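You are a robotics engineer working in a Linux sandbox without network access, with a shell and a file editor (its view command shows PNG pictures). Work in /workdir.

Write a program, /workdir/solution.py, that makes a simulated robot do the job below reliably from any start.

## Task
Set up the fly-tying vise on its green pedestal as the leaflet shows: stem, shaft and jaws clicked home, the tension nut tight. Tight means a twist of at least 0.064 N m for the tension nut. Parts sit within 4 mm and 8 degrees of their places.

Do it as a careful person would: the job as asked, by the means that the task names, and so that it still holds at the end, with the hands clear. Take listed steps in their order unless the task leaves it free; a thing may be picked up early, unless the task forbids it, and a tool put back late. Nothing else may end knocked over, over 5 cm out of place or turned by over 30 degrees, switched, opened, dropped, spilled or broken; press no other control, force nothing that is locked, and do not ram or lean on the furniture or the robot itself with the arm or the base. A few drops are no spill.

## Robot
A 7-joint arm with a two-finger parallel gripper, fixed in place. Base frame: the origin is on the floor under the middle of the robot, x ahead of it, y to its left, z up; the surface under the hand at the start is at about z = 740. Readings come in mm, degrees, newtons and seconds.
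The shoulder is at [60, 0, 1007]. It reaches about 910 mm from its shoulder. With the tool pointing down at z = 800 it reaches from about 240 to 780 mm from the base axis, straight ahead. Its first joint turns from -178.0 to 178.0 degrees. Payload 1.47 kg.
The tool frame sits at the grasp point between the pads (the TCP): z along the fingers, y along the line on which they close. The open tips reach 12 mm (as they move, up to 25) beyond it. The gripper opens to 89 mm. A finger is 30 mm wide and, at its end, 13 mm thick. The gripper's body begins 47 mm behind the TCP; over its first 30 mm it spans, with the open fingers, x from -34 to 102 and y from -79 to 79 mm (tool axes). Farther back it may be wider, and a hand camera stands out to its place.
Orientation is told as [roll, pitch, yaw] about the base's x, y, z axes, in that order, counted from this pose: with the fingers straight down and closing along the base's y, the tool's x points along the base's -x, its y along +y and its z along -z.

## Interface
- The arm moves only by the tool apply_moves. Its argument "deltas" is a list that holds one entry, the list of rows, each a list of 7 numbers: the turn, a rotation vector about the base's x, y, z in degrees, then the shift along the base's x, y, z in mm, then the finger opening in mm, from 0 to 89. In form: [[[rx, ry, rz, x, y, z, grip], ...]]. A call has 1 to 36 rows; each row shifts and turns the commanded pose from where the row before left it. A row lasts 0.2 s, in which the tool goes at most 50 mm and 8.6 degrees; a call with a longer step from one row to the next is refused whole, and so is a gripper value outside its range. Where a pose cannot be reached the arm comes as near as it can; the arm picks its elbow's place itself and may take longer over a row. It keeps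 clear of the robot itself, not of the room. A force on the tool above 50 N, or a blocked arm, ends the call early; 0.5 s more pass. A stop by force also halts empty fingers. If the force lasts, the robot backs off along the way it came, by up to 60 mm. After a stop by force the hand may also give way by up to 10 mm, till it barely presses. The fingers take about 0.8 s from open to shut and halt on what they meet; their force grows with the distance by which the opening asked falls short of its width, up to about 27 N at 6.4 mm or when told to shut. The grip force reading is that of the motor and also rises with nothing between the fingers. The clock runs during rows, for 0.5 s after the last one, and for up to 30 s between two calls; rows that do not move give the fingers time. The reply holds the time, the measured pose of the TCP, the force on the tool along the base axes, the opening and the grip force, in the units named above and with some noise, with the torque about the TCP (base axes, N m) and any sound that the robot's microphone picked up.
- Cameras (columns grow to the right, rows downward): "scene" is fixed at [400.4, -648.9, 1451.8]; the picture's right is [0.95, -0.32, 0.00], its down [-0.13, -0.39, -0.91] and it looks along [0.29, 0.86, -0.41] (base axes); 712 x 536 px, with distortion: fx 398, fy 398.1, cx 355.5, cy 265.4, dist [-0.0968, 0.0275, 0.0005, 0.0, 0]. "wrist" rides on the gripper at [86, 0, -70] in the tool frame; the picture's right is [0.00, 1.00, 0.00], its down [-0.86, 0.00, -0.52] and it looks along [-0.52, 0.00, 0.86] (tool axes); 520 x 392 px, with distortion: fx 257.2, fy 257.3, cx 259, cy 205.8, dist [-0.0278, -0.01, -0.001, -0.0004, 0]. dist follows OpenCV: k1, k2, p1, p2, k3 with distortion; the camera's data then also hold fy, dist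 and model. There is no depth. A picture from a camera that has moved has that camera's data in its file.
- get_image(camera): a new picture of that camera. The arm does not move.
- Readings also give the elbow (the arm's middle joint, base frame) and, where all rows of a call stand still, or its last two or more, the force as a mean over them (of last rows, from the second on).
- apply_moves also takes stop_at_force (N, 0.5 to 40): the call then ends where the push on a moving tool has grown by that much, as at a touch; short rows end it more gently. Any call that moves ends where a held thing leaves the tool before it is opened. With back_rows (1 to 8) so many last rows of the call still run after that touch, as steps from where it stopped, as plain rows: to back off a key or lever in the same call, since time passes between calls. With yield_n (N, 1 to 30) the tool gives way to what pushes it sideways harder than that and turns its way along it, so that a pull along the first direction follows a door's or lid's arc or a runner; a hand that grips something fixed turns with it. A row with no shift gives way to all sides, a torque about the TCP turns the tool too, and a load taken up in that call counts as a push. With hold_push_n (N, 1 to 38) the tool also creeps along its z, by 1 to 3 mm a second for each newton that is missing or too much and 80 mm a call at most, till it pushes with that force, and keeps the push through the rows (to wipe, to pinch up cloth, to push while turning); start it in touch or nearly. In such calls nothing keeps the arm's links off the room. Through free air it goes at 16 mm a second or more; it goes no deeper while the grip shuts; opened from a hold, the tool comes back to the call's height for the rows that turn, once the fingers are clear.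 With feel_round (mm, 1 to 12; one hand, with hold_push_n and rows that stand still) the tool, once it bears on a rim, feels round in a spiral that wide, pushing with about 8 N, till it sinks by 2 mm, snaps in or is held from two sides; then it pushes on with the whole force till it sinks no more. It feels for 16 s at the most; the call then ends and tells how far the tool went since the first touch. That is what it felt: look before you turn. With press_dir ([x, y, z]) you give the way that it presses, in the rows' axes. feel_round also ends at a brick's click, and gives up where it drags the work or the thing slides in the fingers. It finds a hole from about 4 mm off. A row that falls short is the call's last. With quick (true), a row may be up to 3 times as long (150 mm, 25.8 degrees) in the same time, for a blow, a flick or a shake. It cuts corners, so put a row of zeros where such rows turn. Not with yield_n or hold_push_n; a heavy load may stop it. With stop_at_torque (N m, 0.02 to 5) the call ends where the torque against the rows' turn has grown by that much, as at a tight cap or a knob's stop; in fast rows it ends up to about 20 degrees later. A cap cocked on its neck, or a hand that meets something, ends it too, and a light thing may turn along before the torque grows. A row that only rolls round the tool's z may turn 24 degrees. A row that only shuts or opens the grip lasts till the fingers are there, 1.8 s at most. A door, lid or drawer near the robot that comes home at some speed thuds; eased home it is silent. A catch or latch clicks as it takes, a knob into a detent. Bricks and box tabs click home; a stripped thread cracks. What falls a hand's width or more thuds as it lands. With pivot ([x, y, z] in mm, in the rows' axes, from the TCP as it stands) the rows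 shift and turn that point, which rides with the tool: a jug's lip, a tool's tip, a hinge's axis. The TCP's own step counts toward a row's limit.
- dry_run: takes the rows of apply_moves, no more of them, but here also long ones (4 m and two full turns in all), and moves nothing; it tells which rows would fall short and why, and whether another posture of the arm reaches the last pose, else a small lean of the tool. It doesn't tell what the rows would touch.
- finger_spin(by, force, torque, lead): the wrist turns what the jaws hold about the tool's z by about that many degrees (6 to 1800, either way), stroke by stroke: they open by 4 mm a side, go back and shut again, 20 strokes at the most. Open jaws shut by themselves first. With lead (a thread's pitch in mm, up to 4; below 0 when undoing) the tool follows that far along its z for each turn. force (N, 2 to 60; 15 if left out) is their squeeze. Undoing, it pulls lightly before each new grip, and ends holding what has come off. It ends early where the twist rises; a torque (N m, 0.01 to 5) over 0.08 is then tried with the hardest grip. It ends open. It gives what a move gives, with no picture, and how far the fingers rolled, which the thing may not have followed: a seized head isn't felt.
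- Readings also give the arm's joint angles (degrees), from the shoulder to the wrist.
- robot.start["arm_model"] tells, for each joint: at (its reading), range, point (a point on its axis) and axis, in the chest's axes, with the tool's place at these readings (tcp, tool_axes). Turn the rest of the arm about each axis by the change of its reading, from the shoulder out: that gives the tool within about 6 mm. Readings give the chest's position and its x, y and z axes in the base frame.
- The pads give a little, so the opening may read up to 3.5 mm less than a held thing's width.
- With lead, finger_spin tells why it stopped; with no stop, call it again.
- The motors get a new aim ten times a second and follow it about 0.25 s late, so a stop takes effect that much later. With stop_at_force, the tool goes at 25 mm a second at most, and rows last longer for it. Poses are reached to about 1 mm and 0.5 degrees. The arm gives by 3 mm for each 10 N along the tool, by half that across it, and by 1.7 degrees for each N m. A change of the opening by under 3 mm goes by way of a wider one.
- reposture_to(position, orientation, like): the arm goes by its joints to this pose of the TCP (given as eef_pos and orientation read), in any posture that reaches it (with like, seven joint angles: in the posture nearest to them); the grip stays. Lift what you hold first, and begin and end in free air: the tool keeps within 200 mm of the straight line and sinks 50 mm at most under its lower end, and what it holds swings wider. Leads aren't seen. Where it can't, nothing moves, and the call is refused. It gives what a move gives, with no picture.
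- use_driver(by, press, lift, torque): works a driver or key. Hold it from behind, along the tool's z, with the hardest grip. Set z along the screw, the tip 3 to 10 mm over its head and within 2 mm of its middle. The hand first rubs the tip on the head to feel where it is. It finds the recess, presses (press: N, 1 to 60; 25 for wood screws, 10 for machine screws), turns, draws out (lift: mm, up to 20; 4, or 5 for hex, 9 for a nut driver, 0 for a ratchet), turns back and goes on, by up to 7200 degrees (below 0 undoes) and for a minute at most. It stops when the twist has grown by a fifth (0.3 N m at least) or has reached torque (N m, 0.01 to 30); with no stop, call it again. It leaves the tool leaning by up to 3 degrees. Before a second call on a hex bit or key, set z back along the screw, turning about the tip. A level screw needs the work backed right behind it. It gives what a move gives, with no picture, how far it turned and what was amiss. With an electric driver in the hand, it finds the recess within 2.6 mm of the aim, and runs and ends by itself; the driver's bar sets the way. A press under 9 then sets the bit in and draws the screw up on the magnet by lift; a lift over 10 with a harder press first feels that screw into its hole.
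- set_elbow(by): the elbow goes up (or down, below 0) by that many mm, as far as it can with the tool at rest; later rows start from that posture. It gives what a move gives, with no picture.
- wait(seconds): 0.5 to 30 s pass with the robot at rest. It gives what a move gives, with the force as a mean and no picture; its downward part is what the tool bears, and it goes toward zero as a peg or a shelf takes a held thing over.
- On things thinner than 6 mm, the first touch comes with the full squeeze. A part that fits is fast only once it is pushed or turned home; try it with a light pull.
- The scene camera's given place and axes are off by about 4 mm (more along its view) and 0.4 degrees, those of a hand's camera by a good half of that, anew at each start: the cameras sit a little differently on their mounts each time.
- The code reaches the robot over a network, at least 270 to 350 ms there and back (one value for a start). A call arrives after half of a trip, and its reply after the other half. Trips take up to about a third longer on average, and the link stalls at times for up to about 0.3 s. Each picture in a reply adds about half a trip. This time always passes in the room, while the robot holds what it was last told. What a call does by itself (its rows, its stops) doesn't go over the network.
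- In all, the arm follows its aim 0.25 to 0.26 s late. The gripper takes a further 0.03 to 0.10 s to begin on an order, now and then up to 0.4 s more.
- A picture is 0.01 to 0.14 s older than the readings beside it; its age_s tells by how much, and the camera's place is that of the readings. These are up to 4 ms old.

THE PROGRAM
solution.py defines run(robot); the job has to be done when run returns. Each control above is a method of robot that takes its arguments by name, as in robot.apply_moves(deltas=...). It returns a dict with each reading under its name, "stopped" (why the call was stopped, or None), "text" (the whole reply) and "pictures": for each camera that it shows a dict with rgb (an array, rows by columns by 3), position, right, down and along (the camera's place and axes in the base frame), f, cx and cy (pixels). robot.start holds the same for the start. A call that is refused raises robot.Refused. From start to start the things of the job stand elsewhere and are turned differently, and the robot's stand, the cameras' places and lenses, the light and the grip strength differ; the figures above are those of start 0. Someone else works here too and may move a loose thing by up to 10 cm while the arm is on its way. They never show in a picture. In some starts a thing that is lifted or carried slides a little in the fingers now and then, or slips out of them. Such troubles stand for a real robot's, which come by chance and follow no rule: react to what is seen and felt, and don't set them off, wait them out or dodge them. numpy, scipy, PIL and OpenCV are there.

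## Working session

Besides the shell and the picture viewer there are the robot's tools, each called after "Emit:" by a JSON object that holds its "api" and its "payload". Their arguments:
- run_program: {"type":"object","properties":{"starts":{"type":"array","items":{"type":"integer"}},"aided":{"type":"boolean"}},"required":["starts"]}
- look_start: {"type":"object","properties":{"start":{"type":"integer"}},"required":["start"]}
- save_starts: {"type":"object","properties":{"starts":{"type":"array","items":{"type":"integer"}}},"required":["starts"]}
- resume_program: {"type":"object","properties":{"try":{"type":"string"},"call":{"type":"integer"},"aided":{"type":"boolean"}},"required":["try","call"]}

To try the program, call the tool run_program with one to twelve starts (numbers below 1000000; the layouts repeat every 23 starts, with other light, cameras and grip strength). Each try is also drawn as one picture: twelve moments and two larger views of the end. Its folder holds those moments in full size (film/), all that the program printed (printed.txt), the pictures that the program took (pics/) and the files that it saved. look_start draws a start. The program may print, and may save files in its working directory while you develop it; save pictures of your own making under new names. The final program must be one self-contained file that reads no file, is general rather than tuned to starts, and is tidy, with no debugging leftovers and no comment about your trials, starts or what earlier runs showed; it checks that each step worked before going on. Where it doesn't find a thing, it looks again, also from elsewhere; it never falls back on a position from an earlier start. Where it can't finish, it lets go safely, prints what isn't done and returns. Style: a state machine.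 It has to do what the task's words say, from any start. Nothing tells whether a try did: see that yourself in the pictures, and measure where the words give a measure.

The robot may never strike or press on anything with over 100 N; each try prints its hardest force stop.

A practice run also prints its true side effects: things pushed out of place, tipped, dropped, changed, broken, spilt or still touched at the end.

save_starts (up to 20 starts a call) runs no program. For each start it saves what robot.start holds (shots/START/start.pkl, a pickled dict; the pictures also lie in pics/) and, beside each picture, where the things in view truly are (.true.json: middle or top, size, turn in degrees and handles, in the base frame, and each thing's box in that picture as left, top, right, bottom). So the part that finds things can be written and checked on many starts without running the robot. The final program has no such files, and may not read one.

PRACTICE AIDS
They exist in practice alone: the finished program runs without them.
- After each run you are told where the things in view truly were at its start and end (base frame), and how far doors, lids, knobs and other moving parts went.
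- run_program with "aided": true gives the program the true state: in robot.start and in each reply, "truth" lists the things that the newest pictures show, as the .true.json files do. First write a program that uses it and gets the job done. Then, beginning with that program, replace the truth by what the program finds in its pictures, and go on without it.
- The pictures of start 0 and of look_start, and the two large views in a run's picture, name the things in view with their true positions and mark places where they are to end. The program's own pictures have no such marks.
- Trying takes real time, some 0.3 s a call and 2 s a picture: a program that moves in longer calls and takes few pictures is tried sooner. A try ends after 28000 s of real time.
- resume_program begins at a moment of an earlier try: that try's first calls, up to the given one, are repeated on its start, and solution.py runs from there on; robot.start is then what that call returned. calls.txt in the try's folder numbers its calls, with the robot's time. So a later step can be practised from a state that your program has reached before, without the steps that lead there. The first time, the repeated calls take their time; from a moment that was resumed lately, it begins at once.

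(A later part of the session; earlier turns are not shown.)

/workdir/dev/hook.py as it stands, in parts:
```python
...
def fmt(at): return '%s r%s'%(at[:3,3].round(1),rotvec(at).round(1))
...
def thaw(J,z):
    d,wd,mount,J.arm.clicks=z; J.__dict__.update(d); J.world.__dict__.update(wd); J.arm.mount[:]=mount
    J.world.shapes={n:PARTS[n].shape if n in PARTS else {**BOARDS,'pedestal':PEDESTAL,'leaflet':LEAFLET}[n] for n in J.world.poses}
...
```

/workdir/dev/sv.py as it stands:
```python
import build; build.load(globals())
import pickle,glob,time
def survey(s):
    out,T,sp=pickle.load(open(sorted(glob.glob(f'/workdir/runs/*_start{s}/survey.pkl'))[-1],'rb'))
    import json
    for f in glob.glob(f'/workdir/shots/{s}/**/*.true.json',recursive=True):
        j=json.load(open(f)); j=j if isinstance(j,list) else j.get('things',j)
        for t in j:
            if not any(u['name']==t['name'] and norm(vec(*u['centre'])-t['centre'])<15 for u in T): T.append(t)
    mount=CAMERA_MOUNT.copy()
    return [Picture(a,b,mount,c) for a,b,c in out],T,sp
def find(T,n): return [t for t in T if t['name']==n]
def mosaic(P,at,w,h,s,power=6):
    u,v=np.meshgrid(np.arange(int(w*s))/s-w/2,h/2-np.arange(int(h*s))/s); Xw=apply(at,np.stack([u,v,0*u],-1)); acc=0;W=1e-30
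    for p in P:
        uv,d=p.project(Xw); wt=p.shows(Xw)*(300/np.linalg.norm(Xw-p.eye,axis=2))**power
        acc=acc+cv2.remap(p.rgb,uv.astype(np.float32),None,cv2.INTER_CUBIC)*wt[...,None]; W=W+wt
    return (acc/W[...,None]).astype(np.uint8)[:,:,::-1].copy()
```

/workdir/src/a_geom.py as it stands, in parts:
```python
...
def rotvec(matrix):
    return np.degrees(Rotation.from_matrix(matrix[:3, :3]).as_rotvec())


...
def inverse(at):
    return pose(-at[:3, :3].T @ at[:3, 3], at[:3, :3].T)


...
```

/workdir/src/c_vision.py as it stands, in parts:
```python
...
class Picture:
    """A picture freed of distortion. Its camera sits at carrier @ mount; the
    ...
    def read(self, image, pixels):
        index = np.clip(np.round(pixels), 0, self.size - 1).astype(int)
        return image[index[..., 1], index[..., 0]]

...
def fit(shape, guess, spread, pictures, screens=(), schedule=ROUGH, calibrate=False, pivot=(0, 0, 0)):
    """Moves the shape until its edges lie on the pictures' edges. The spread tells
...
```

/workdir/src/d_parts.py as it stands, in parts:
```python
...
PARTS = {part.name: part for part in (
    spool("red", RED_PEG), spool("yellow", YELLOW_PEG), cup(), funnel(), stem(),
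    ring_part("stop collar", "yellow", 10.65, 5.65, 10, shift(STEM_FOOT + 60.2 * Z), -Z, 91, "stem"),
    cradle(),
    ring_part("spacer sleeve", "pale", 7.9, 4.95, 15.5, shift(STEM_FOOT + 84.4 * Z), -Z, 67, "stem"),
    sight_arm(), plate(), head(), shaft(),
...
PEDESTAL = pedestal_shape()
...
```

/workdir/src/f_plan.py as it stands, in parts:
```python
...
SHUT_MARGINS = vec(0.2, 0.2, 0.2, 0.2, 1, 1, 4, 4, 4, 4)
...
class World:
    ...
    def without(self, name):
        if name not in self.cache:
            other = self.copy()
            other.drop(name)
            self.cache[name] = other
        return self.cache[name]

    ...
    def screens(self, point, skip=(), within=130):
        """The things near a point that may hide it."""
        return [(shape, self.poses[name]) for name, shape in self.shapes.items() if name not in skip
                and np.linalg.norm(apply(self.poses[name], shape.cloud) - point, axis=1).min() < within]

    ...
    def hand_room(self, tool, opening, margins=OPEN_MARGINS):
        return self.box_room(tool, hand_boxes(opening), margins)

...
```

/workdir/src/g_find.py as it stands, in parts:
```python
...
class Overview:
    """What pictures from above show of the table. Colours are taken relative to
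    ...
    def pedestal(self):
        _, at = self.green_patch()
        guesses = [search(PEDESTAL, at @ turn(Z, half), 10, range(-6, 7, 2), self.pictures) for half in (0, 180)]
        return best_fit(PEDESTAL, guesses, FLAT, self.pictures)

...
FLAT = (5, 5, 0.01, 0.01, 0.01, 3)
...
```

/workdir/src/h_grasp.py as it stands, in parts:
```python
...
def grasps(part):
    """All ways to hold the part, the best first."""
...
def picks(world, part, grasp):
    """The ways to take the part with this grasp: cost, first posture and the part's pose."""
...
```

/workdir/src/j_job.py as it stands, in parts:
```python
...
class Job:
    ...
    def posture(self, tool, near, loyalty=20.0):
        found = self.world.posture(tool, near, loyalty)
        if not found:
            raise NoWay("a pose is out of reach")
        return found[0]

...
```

```bash
cd /workdir; awk '/^>/{n=$2} n>=507 && n<=536' runs/036_start10/log.txt | cut -c1-130 | head -40; ls runs/036_start10/film | head -20; cat runs/036_start10/printed.txt | tail -5
```

```text
> 507 find bobbin cradle cpu 78
> 507 hunt bobbin cradle cpu 78
> 507 survey bobbin cradle cpu 78
   508 repos  t 838.2 [393.0, 42.2, 955.3] F [0.2, 0.0, -1.1] op 88.9 
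   509 repos  t 840.3 [315.6, 126.1, 947.0] F [-0.5, -0.3, 0.0] op 88.9 
   511 repos  t 842.4 [345.1, -19.5, 947.1] F [0.3, 0.6, 0.3] op 88.9 
   513 repos  t 844.5 [297.8, -159.2, 946.9] F [-0.3, -0.3, 0.1] op 88.9 
   515 reposture_to REFUSED it found no way there; nothing moved {'position': array([ 186.6, -256.6,  946.9]), 'orientation': arra
   516 repos  t 847.2 [254.7, -377.1, 944.7] F [-0.3, 0.2, 0.4] op 88.9 
   518 repos  t 849.0 [382.6, -275.6, 943.4] F [0.8, -0.1, -0.2] op 88.9 
   520 repos  t 851.1 [461.1, -136.0, 944.0] F [-0.1, 0.0, 0.6] op 88.9 
   522 repos  t 853.3 [482.7, 24.7, 943.4] F [-0.2, 0.0, 0.4] op 88.9 
   524 repos  t 855.3 [443.1, 181.3, 943.9] F [0.6, -0.8, 0.7] op 88.9 
   526 repos  t 857.4 [559.5, 220.1, 943.3] F [-0.2, 0.5, 0.7] op 88.9 
   528 repos  t 859.4 [600.7, 65.2, 943.7] F [-0.5, -0.5, -0.7] op 88.9 
   530 repos  t 861.3 [595.0, -96.1, 943.7] F [-0.1, -0.6, 1.1] op 88.9 
   532 repos  t 864.2 [544.2, -247.8, 943.6] F [0.0, -0.1, 0.3] op 88.9 
   534 repos  t 866.5 [450.3, -379.1, 943.3] F [0.1, -0.1, 0.1] op 88.9 
   536 repos  t 869.1 [322.9, -475.7, 943.5] F [-0.7, -0.5, -0.2] op 88.9 
 stock 14 missing ['bobbin cradle'] True
00_0s.png
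01_37s.png
02_100s.png
03_143s.png
04_227s.png
05_319s.png
06_492s.png
07_679s.png
08_858s.png
09_1002s.png
10_1260s.png
11_1403s.png
Not done: the washer is not on the vise.
Not done: the crank is not on the vise.
Not done: the tension nut is not on the vise.
Not done: the jaws is not on the vise.
calls 868 t 1403 cpu 198 real 947
```

```bash
cd /workdir; python -c "
import cv2,numpy as np
fs=['07_679s','08_858s','09_1002s','11_1403s']
ims=[cv2.imread('runs/036_start10/film/%s.png'%f) for f in fs]; print(ims[0].shape)
cv2.imwrite('dev/v.png',np.vstack([np.hstack(ims[:2]),np.hstack(ims[2:])]))"
```

```text
(400, 640, 3)
```

View /workdir/dev/v.png

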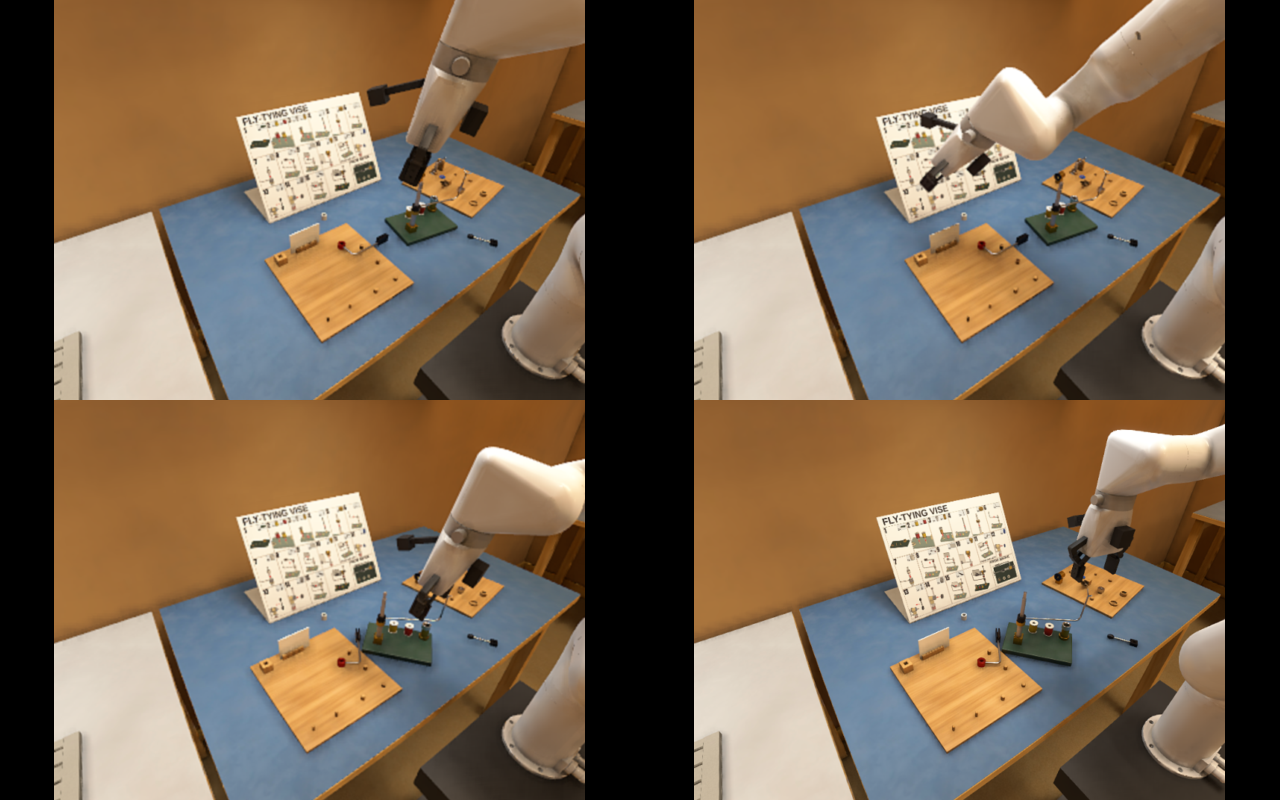

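```bash
cd /workdir; awk '/^>/{n=$2} n>=537 && n<=547' runs/036_start10/log.txt | cut -c1-150 | head -24; sed -n '536,548p' runs/036_start10/calls.txt | cut -c1-260
```

```text
> 537 choose bobbin cradle cpu 90
> 537 aim bobbin cradle cpu 90
   538 repos  t 883.4 [412.4, -43.9, 917.3] F [-4.4, -6.9, -1.6] op 88.9 
   540 repos  t 885.9 [412.4, -45.0, 965.6] F [0.6, -0.4, 0.4] op 88.9 
   541 repos  t 887.9 [384.3, -156.9, 893.0] F [-0.7, -0.6, -0.3] op 88.9 
   543 repos  t 890.0 [385.1, -159.7, 1001.6] F [-0.7, -0.5, 0.2] op 88.9 
   544 repos  t 892.0 [394.5, -74.4, 961.8] F [-1.2, -0.5, 0.1] op 88.9 
   545 repos  t 894.0 [478.5, 8.0, 1003.3] F [0.7, -0.8, -0.6] op 88.9 
   546 repos  t 895.3 [480.8, 6.3, 903.9] F [-5.3, -1.9, 31.2] op 89.9 
 measure pedestal 0.13 moved [-0.9  3.3  0. ] [0.  0.  0.6]  err [ 15.5 -97.5  -0.2] 3
 measure pedestal 0.15 moved [-2.4 -2.   0. ] [ 0.  -0.  -1.6]  err [ 26.  -74.8  -0.2] 3
 measure pedestal 0.30 moved [ 0.3 -0.1  0. ] [-0.   0.  -0.7]  err [-40.3   7.1  -0.2] 3
! SETBACK 547 aim bobbin cradle the pedestal is not where it was
> 547 recover bobbin cradle cpu 91
   548 wait {seconds: 0.5} t 898.2 [481.7, 6.1, 902.9] F [-6.6, -3.3, 29.4] op 89.9 
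536 883.7 s get_image
537 885.9 s reposture_to
538 887.9 s reposture_to
539 888.2 s get_image
540 890.0 s reposture_to
541 892.0 s reposture_to
542 894.0 s reposture_to
543 895.3 s reposture_to
544 895.6 s get_image
545 898.2 s wait
546 899.7 s reposture_to
547 901.5 s reposture_to
548 902.8 s reposture_to
```

```bash
cd /workdir; cat dev/wl.py | head -30; cat > dev/q.py <<'E'
import sys,glob,pickle,time
src=''.join(open(f).read()+'\n' for f in sorted(glob.glob('/workdir/src/*.py')))
exec(compile(src,'src','exec'))
exec(open('/workdir/dev/hook.py').read().split('_measure=Job.measure')[0])
class Stub:
    Refused=KeyError
    start={'opening':89,'stopped':None,'joint angles':[0,0,0,90,0,90,0],'text':'','orientation':[0,0,0],'eef_pos':[400,0,1000]}
def load(f):
    z=pickle.load(open(f if f[0]=='/' else '/workdir/runs/'+f,'rb')); J=Job(Stub()); P=[]; more={}
    if len(z)==3:
        for d in z[0]:
            p=Picture.__new__(Picture); p.__dict__.update(d); p.maps={}; P.append(p)
        more=z[2]; z=z[1]
    thaw(J,z); return J,P,more
class R: n=0
E
cd dev; export OMP_NUM_THREADS=1 OPENBLAS_NUM_THREADS=1; python -c "
exec(open('q.py').read())
for c in ('ck0490','ck0537'):
    J,_,_=load('036_start10/%s.pkl'%c); print(fmt(J.world.poses['pedestal']),fmt(J.world.poses['stem']),J.world.mounted)
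J,P,_=load('036_start10/p0537_survey.pkl'); w=J.world; at=w.poses['pedestal']
m=fit(PEDESTAL,at,FLAT,P,w.screens(at[:3,3])); print(m.score,fmt(m.at))
m=fit(PEDESTAL,at,FLAT,P,w.screens(at[:3,3],('pedestal',))); print(m.score,fmt(m.at))
m=Overview(P).pedestal(); print(m.score,fmt(m.at))
"
```

```text
from sv import *
def loadworld(s):
    poses,mount,cloth,top=pickle.load(open(f'/workdir/dev/worlds/w{s}.pkl','rb')); w=World()
    T=survey(s)[1]
    for n,at in poses.items():
        sh=PARTS[n].shape if n in PARTS else {**BOARDS,'pedestal':PEDESTAL,'leaflet':LEAFLET}[n]
        w.put(n,sh,at)
    for n,(b,seat,_) in HOLDERS.items(): w.put(n,PARTS[n].shape,w.poses[b]@seat)
    from truth import TN
    for n,p in PARTS.items():
        if n in HOLDERS: continue
        at=w.poses[n].copy(); c=apply(at,p.shape.middle); t=min(find(T,TN[n]),key=lambda t:norm(c-t['centre']))
        if t['tilt']==0 and p.spins>4: at[:3,:3]=np.eye(3); at[:3,3]=vec(*t['centre'])-p.shape.middle
        cl=apply(at,p.shape.cloud); low=(cl[:,2]-w.level(cl,-1)).min()
        if low<3: at[2,3]-=low
        w.put(n,p.shape,at)
    c=max(cv2.findContours(np.uint8(top),cv2.RETR_EXTERNAL,cv2.CHAIN_APPROX_NONE)[0],key=len)[:,0]; w.border=CELLS[c[:,1],c[:,0]]
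    return w
[430.3 -84.4 740. ] r[-0.   0.  79.5] [421.7 -31.4 755.4] r[ 0.2  0.  79.5] ['red spool', 'yellow spool', 'stacker cup', 'stacker funnel', 'stem', 'stop collar']
[430.4 -84.8 740. ] r[-0.   0.  79.6] [421.5 -30.9 755.5] r[ 0.3 -0.  79.6] ['red spool', 'yellow spool', 'stacker cup', 'stacker funnel', 'stem', 'stop collar']
0.5694951898647498 [430.8 -85.3 740. ] r[-0.   0.  79.3]
0.5788992600442096 [430.8 -85.4 740. ] r[-0.   0.  79.2]
0.4486963663002342 [430.8 -85.3 740. ] r[ 0.   0.  79.2]
```

```bash
cd /workdir; ls runs/036_start6/f*cup* runs/036_start6/f*funnel* | head -20; python - <<'E'
import cv2,numpy as np,glob
fs=sorted(glob.glob('runs/036_start6/f*find_stacker_cup.jpg'))[:2]+sorted(glob.glob('runs/036_start6/f*check_stacker_cup.jpg'))[:1]+sorted(glob.glob('runs/036_start3/f*check_stacker_cup.jpg'))[:1]
print(fs)
cv2.imwrite('dev/v.png',np.vstack([cv2.imread(f)[:,:900] for f in fs]))
E
```

```text
runs/036_start6/f0144_find_stacker_cup.jpg
runs/036_start6/f0149_take_stacker_cup.jpg
runs/036_start6/f0168_find_stacker_cup.jpg
runs/036_start6/f0175_take_stacker_cup.jpg
runs/036_start6/f0181_held_stacker_cup.jpg
runs/036_start6/f0196_find_stacker_cup.jpg
runs/036_start6/f0203_take_stacker_cup.jpg
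runs/036_start6/f0209_held_stacker_cup.jpg
runs/036_start6/f0225_find_stacker_cup.jpg
runs/036_start6/f0232_take_stacker_cup.jpg
runs/036_start6/f0238_held_stacker_cup.jpg
runs/036_start6/f0253_find_stacker_cup.jpg
runs/036_start6/f0260_take_stacker_cup.jpg
runs/036_start6/f0266_held_stacker_cup.jpg
runs/036_start6/f0280_find_stacker_cup.jpg
runs/036_start6/f0286_take_stacker_cup.jpg
runs/036_start6/f0292_held_stacker_cup.jpg
runs/036_start6/f0308_find_stacker_cup.jpg
runs/036_start6/f0314_take_stacker_cup.jpg
runs/036_start6/f0320_held_stacker_cup.jpg
['runs/036_start6/f0144_find_stacker_cup.jpg', 'runs/036_start6/f0168_find_stacker_cup.jpg', 'runs/036_start6/f0471_check_stacker_cup.jpg', 'runs/036_start3/f0189_check_stacker_cup.jpg']
```

View /workdir/dev/v.png

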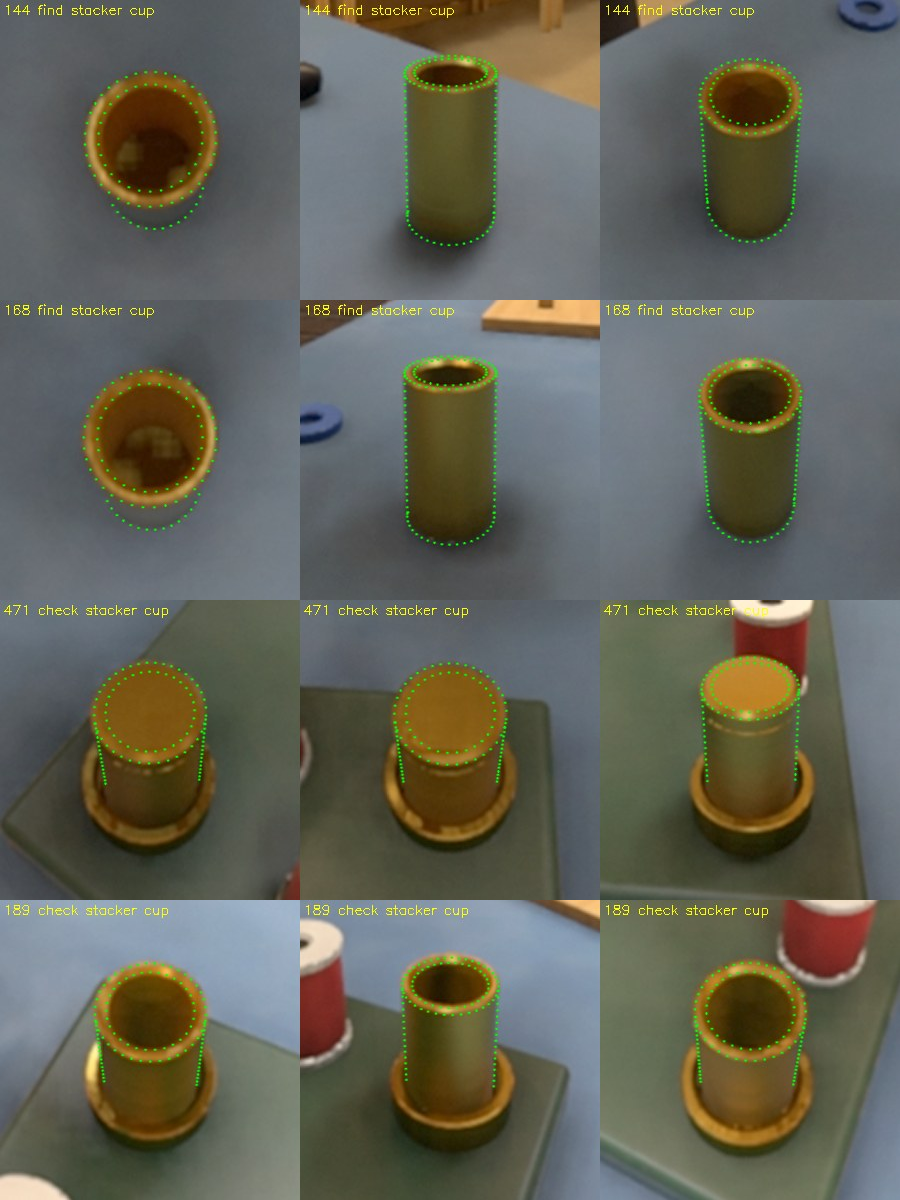

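```bash
cd /workdir; sed -n 128,265p src/a_geom.py; grep -n "^> .* plan washer" runs/036_start3/log.txt | head -2; ls runs/036_start3/ck* | tail -18 | tr '\n' ' '
```

```text
class Shape:
    """A rigid thing: edges to match in pictures, convex solids that hide
    them, and points on its surface for keeping clear of it."""

    def __init__(self, spacing=1.5):
        self.spacing = spacing
        self.creases = np.zeros((0, 6))    # point, tangent
        self.rounds = np.zeros((0, 8))     # centre, axis, radius, slope
        self.solids = []                   # planes as rows [normal, offset]
        self.cloud = np.zeros((0, 3))
        self.bounds = np.zeros((0, 2, 3))  # a box round each solid

    def skin(self, points):
        self.cloud = np.vstack([self.cloud, points])
        self.bounds = np.vstack([self.bounds, [[points.min(0), points.max(0)]]])

    def line(self, start, end):
        start, end = vec(*start), vec(*end)
        points = start + np.outer(stations(norm(end - start), self.spacing), end - start)
        tangents = np.tile(unit(end - start), (len(points), 1))
        self.creases = np.vstack([self.creases, np.c_[points, tangents]])
        return self

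    def loop(self, corners):
        for k, corner in enumerate(corners):
            self.line(corners[k - 1], corner)
        return self

    def square(self, centre, axis, side):
        u, v, _ = frame(axis).T * side / 2
        return self.loop([vec(*centre) + a * u + b * v for a, b in ((1, 1), (1, -1), (-1, -1), (-1, 1))])

    def circle(self, centre, axis, radius):
        u, v, _ = frame(axis).T
        phase = 2 * np.pi * stations(2 * np.pi * radius, self.spacing)[:, None]
        points = vec(*centre) + radius * (u * np.cos(phase) + v * np.sin(phase))
        self.creases = np.vstack([self.creases, np.c_[points, v * np.cos(phase) - u * np.sin(phase)]])
        return self

    def box(self, centre, size, edges=True, at=np.eye(4)):
        centre, half, axes = apply(at, centre), vec(*size) / 2, at[:3, :3].T
        normals = np.vstack([axes, -axes])
        self.solids.append(np.c_[normals, normals @ centre + np.r_[half, half]])
        grid = np.stack(np.meshgrid(*[np.linspace(-h, h, int(h / 3) + 2) for h in half]), -1).reshape(-1, 3)
        grid = grid[(np.abs(grid) > half - 1e-6).any(1)]
        self.skin(centre + grid @ axes)
        u = axes * half[:, None]
        for k in range(3 if edges else 0):
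            for a, b in ((1, 1), (1, -1), (-1, -1), (-1, 1)):
                middle = centre + a * u[k - 1] + b * u[k - 2]
                self.line(middle - u[k], middle + u[k])
        return self

    def rod(self, start, end, radius, end_radius=None, rims="", edges=True):
        """A cylinder or cone; rims names its sharp ends, 's' and 'e'."""
        start, end = vec(*start), vec(*end)
        end_radius = radius if end_radius is None else end_radius
        length, axis = norm(end - start), unit(end - start)
        slope = (end_radius - radius) / length
        if edges:
            along = stations(length, self.spacing) * length
            rows = np.c_[start + np.outer(along, axis), np.tile(axis, (len(along), 1)),
                         radius + slope * along, np.full(len(along), slope)]
            self.rounds = np.vstack([self.rounds, rows])
        u, v, _ = frame(axis).T
        phase = np.arange(16)[:, None] * np.pi / 8
        spokes = u * np.cos(phase) + v * np.sin(phase)
        normals = unit(spokes - slope * axis)
        sides = np.c_[normals, (normals * (start + 0.98 * radius * spokes)).sum(1)]
        self.solids.append(np.vstack([sides, np.r_[axis, axis @ end], np.r_[-axis, -axis @ start]]))
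        self.skin(np.vstack([start + axis * s + spokes[::1 if radius > 7 else 2 if radius > 3 else 4] * (radius + slope * s)
                             for s in np.linspace(0, length, int(length / 6) + 2)]))
        if "s" in rims:
            self.circle(start, axis, radius)
        if "e" in rims:
            self.circle(end, axis, end_radius)
        return self

    def tube(self, start, end, radius, bore):
        self.rod(start, end, radius, rims="se")
        axis = vec(*end) - start
        return self.circle(start, axis, bore).circle(end, axis, bore)

    def edges(self, eye):
        """Points and tangents of the creases and of the outlines seen from eye."""
        centre, axis = self.rounds[:, :3], self.rounds[:, 3:6]
        radius, slope = self.rounds[:, 6:7], self.rounds[:, 7:8]
        along = ((eye - centre) * axis).sum(1, keepdims=True)
        across = eye - centre - along * axis
        cos = (radius + slope * along) / np.maximum(np.linalg.norm(across, axis=1, keepdims=True), 1e-6)
        exists = np.abs(cos[:, 0]) < 0.9
        cos = np.clip(cos, -1, 1)
        u = unit(across)
        v = np.cross(axis, u) * np.sqrt(1 - cos ** 2)
        spokes = [u * cos + v, u * cos - v]
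        points = np.vstack([self.creases[:, :3]] + [centre + radius * s for s in spokes])
        tangents = np.vstack([self.creases[:, 3:]] + [unit(axis + slope * s) for s in spokes])
        return points, tangents, np.r_[np.ones(len(self.creases), bool), exists, exists]

    def hides(self, points, eye, grow=-0.1):
        """Which of the points the solids hide from eye."""
        hidden = np.zeros(len(points), bool)
        for planes in self.solids:
            outside = points @ planes[:, :3].T - planes[:, 3] - grow
            rate = (planes[:, :3] @ eye - planes[:, 3] - grow) - outside
            crossing = -outside / np.where(np.abs(rate) < 1e-9, 1e-9, rate)
            enters = np.where(rate < -1e-9, crossing, 0).max(1)
            leaves = np.where(rate >= -1e-9, crossing, 1).min(1)
            hidden |= np.maximum(enters, 0) < np.minimum(leaves, 1)
        return hidden

    @cached_property
    def middle(self):
        return (self.cloud.min(0) + self.cloud.max(0)) / 2

    @cached_property
    def radius(self):
        return np.linalg.norm(self.cloud - self.middle, axis=1).max()

    @cached_property
    def outlines(self):
        """For each of the SIGHTS, an even sample of the edges that show from there."""
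        samples = []
        for sight in SIGHTS:
            eye = self.middle + 300 * sight
            points, tangents, exists = self.edges(eye)
            shown = exists & (np.abs(tangents @ sight) < 0.96) & ~self.hides(points, eye)
            shown = np.flatnonzero(shown if shown.any() else exists)
            chosen = shown[np.linspace(0, len(shown) - 1, 48 if self.radius < 30 else 96).astype(int)]
            samples.append(np.c_[points[chosen], tangents[chosen]].T)
        return np.array(samples, np.float32)

    def distance(self, points):
        """A lower bound on how far each point is outside the solids."""
        result = np.full(len(points), 1e6)
        for planes in self.solids:
            result = np.minimum(result, (points @ planes[:, :3].T - planes[:, 3]).max(1))
        return result
261:> 257 plan washer cpu 40
276:> 269 plan washer cpu 40
runs/036_start3/ck0237.pkl runs/036_start3/ck0246.pkl runs/036_start3/ck0274.pkl runs/036_start3/ck0327.pkl runs/036_start3/ck0386.pkl runs/036_start3/ck0449.pkl runs/036_start3/ck0505.pkl runs/036_start3/ck0558.pkl runs/036_start3/ck0621.pkl runs/036_start3/ck0674.pkl runs/036_start3/ck0730.pkl runs/036_start3/ck0764.pkl runs/036_start3/ck0798.pkl runs/036_start3/ck0863.pkl runs/036_start3/ck0895.pkl runs/036_start3/ck0928.pkl runs/036_start3/ck0961.pkl runs/036_start3/ck0998.pkl 
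```

```bash
cd /workdir/dev; export OMP_NUM_THREADS=1 OPENBLAS_NUM_THREADS=1; python -c "
exec(open('q.py').read())
J,_,_=load('036_start3/ck0863.pkl'); w=J.world; print(w.mounted[-2:]); p=PARTS['washer']
ped=w.poses['pedestal']
for n in w.mounted[4:]: print(n,((inverse(ped)@w.poses[n])[:3,3]-PARTS[n].goal[:3,3]).round(1),rotvec(inverse(ped)@w.poses[n]@inverse(PARTS[n].goal)).round(1))
print(fmt(w.poses['washer']))
G=[g for g in grasps(p) if g.fitting]; print(len(G),[fmt(g.tool) for g in G])
goal,way=w.goal(p); wo=w.without('washer')
for g in G:
    print('picks',len(list(picks(w,p,g))))
    for t in p.twins:
        tool=goal@t@g.tool
        if tool[2,2]>.3 or abs(tool[:3,2]@way)<0 : continue
        r=wo.posture(tool)
        print('%.1f'%(tool[:3,2]@way),(inverse(ped)@tool)[:3,0].round(1),'%.1f %.1f'%(wo.hand_room(tool,g.width+9),wo.hand_room(tool,g.width,SHUT_MARGINS)),r and round(r[1],1))
"
```

```text
['head', 'shaft']
stem [0.2 0.1 0.5] [-0.1 -0.2  0. ]
stop collar [ 0.3 -0.4  0.2] [0.  0.8 2.9]
bobbin cradle [ 0.7  0.4 -0.4] [-0.5 -4.  -0. ]
spacer sleeve [ 0.6 -0.   0.8] [ 0.6 -3.1 -0. ]
sight arm [-0.1  0.2  1.7] [-0.6 -3.5  0.3]
sight plate [-0.7  1.2 -2.6] [-0.3 -4.5  0.5]
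head [-0.2 -0.4 -0.5] [ 0.6 -0.9  0.3]
shaft [-1.6 -0.7 -1.5] [-0.3 -1.1  0.7]
[227.6 491.6 748. ] r[  -0.    -0.  -102.9]
2 ['[ 0.   0.  26.4] r[  0. 180.   0.]', '[  0.    0.  -22.4] r[ 0. -0.  0.]']
picks 12
1.0 [ 0. -0. -1.] 1.9 -0.5 0.8
1.0 [ 0.   0.5 -0.9] 1.7 -0.5 0.7
1.0 [-0.   0.9 -0.5] 1.5 -0.5 0.6
1.0 [-0.  1. -0.] 1.3 -0.5 0.6
1.0 [-0.   0.9  0.5] 1.4 -0.5 0.6
1.0 [-0.   0.5  0.9] 1.7 -0.5 0.6
1.0 [-0.  0.  1.] 1.9 -0.5 0.6
1.0 [-0.  -0.5  0.9] 1.7 -0.5 0.6
1.0 [ 0.  -0.9  0.5] 1.5 -0.5 0.6
1.0 [ 0. -1.  0.] 1.3 -0.5 0.6
1.0 [ 0.  -0.9 -0.5] 1.4 -0.5 0.6
1.0 [ 0.  -0.5 -0.9] 1.7 -0.5 0.7
-1.0 [ 0. -0. -1.] -22.6 -21.6 None
-1.0 [ 0.  -0.5 -0.9] -20.7 -19.7 None
-1.0 [ 0.  -0.9 -0.5] -21.3 -20.3 None
-1.0 [ 0. -1.  0.] -21.0 -20.0 None
-1.0 [ 0.  -0.9  0.5] -21.0 -20.0 None
-1.0 [-0.  -0.5  0.9] -20.4 -19.4 None
-1.0 [-0.  0.  1.] -20.4 -19.4 None
-1.0 [-0.   0.5  0.9] -20.7 -19.7 None
-1.0 [-0.   0.9  0.5] -21.3 -20.3 None
-1.0 [-0.  1. -0.] -22.3 -21.3 None
-1.0 [-0.   0.9 -0.5] -22.4 -21.4 None
-1.0 [ 0.   0.5 -0.9] -20.4 -19.4 None
picks 12
-1.0 [-0.  0.  1.] -20.4 -19.4 None
-1.0 [-0.  -0.5  0.9] -20.4 -19.4 None
-1.0 [ 0.  -0.9  0.5] -21.0 -20.0 None
-1.0 [ 0. -1.  0.] -21.0 -20.0 None
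-1.0 [ 0.  -0.9 -0.5] -21.3 -20.3 None
-1.0 [ 0.  -0.5 -0.9] -20.7 -19.7 None
-1.0 [ 0. -0. -1.] -22.6 -21.6 None
-1.0 [ 0.   0.5 -0.9] -20.4 -19.4 None
-1.0 [-0.   0.9 -0.5] -22.4 -21.4 None
-1.0 [-0.  1. -0.] -22.3 -21.3 None
-1.0 [-0.   0.9  0.5] -21.3 -20.3 None
-1.0 [-0.   0.5  0.9] -20.7 -19.7 None
1.0 [-0.  0.  1.] 1.9 -0.5 0.6
1.0 [-0.   0.5  0.9] 1.7 -0.5 0.6
1.0 [-0.   0.9  0.5] 1.4 -0.5 0.6
1.0 [-0.  1. -0.] 1.3 -0.5 0.6
1.0 [-0.   0.9 -0.5] 1.5 -0.5 0.6
1.0 [ 0.   0.5 -0.9] 1.7 -0.5 0.7
1.0 [ 0. -0. -1.] 1.9 -0.5 0.8
1.0 [ 0.  -0.5 -0.9] 1.7 -0.5 0.7
1.0 [ 0.  -0.9 -0.5] 1.4 -0.5 0.6
1.0 [ 0. -1.  0.] 1.3 -0.5 0.6
1.0 [ 0.  -0.9  0.5] 1.5 -0.5 0.6
1.0 [-0.  -0.5  0.9] 1.7 -0.5 0.6
```

```bash
cd /workdir; for d in runs/036_start*; do awk -v d=${d#runs/036_} '/^> .* carry/{p=$4" "$5; n=$2} /^ slid True/{print d,n,p,$0}' $d/log.txt; done | sed 's/ref-held.*->/->/; s/  */ /g' | cut -c1-170 | head -30; python - <<'E'
import cv2,numpy as np,glob
fs=sorted(glob.glob('/workdir/runs/036_start3/f*held_washer.jpg'))[:4]+sorted(glob.glob('/workdir/runs/036_start10/f*held_washer.jpg'))[:1]+[sorted(glob.glob('/workdir/runs/036_start3/f*held_%s.jpg'%n))[0] for n in ('stop_collar','shaft','head')]
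ims=[cv2.imread(f) for f in fs]; ims+= [ims[0]*0]*(8-len(ims))
cv2.imwrite('/workdir/dev/v.png',np.vstack([np.hstack(ims[:4]),np.hstack(ims[4:8])]))
E
```

```text
start10 163 stacker cup slid True true [-0.4 0.4 -0.6] 0.29/0.24 [ 2.1 0.1 -0.4] [-0. 5.5 0. ] -> [-0.1 0. 10.2] [-0. -0.8 -0. ]
start10 331 stop collar slid True true [-0.8 -0.1 1.4] 0.67/0.51 [0.2 0.1 1.6] [0. 1.2 0. ] -> [0.2 0. 1.6] [0. 1.1 0. ]
start3 68 red spool slid True true [0.9 0.4 1.1] 0.46/0.35 [-1. 0. 0.5] [-0. -4.4 -0. ] -> [-1. 0. 0.4] [-0. -4.7 -0. ]
start3 265 washer cpu slid True true [ 1.2 -0.1 -3. ] 0.40/0.29 [0.6 0. 0.1] [-0. 3.5 0. ] -> [-1.3 0. 2.9] [-0. -6.8 -0. ]
start3 756 washer cpu slid True true [ 1.4 -0.4 -2.5] 0.40/0.31 [ 0.7 -0. -0.5] [ 0. 3.8 -0. ] -> [-1.5 0. 2.8] [-0. -8.7 0. ]
start3 856 washer cpu slid True true [-0.5 0.1 0.3] 0.38/0.29 [ 0.6 -0. -0. ] [ 0. 3.4 -0. ] -> [ 0.8 -0. -0.2] [ 0. 4.7 -0. ]
start3 990 washer cpu slid True true [ 1.2 0.6 -2.5] 0.45/0.33 [-1.1 0. 2.3] [-0. -6.2 -0. ] -> [-1.5 0. 2.8] [-0. -8.4 -0. ]
start3 1029 washer cpu slid True true [ 0.2 -0.3 -1.4] 0.37/0.34 [ 0.5 -0. -0.3] [ 0. 3. -0.] -> [-1.3 0. 2.3] [-0. -7. 0.]
start5 167 stacker cup slid True true [-3.7 0. -1. ] 0.40/0.38 [-0. 0. -0.1] [0. 0.4 0. ] -> [ 2.3 -0. -2.6] [-0. 15.2 -0. ]
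start6 535 stacker funnel slid True true [ 0.4 -0.8 0.6] 0.21/0.21 [-0.1 0. -0.3] [-0. -0.1 0. ] -> [-0.7 0. -3.9] [-0. -0.7 0. ]
start6 660 stacker funnel slid True true [ 0. -0. -0.3] 0.64/0.29 [ 0.2 -0. 3.5] [ 0. 0.2 -0. ] -> [ 0.1 -0. 3.5] [ 0. 0.2 -0. ]
```

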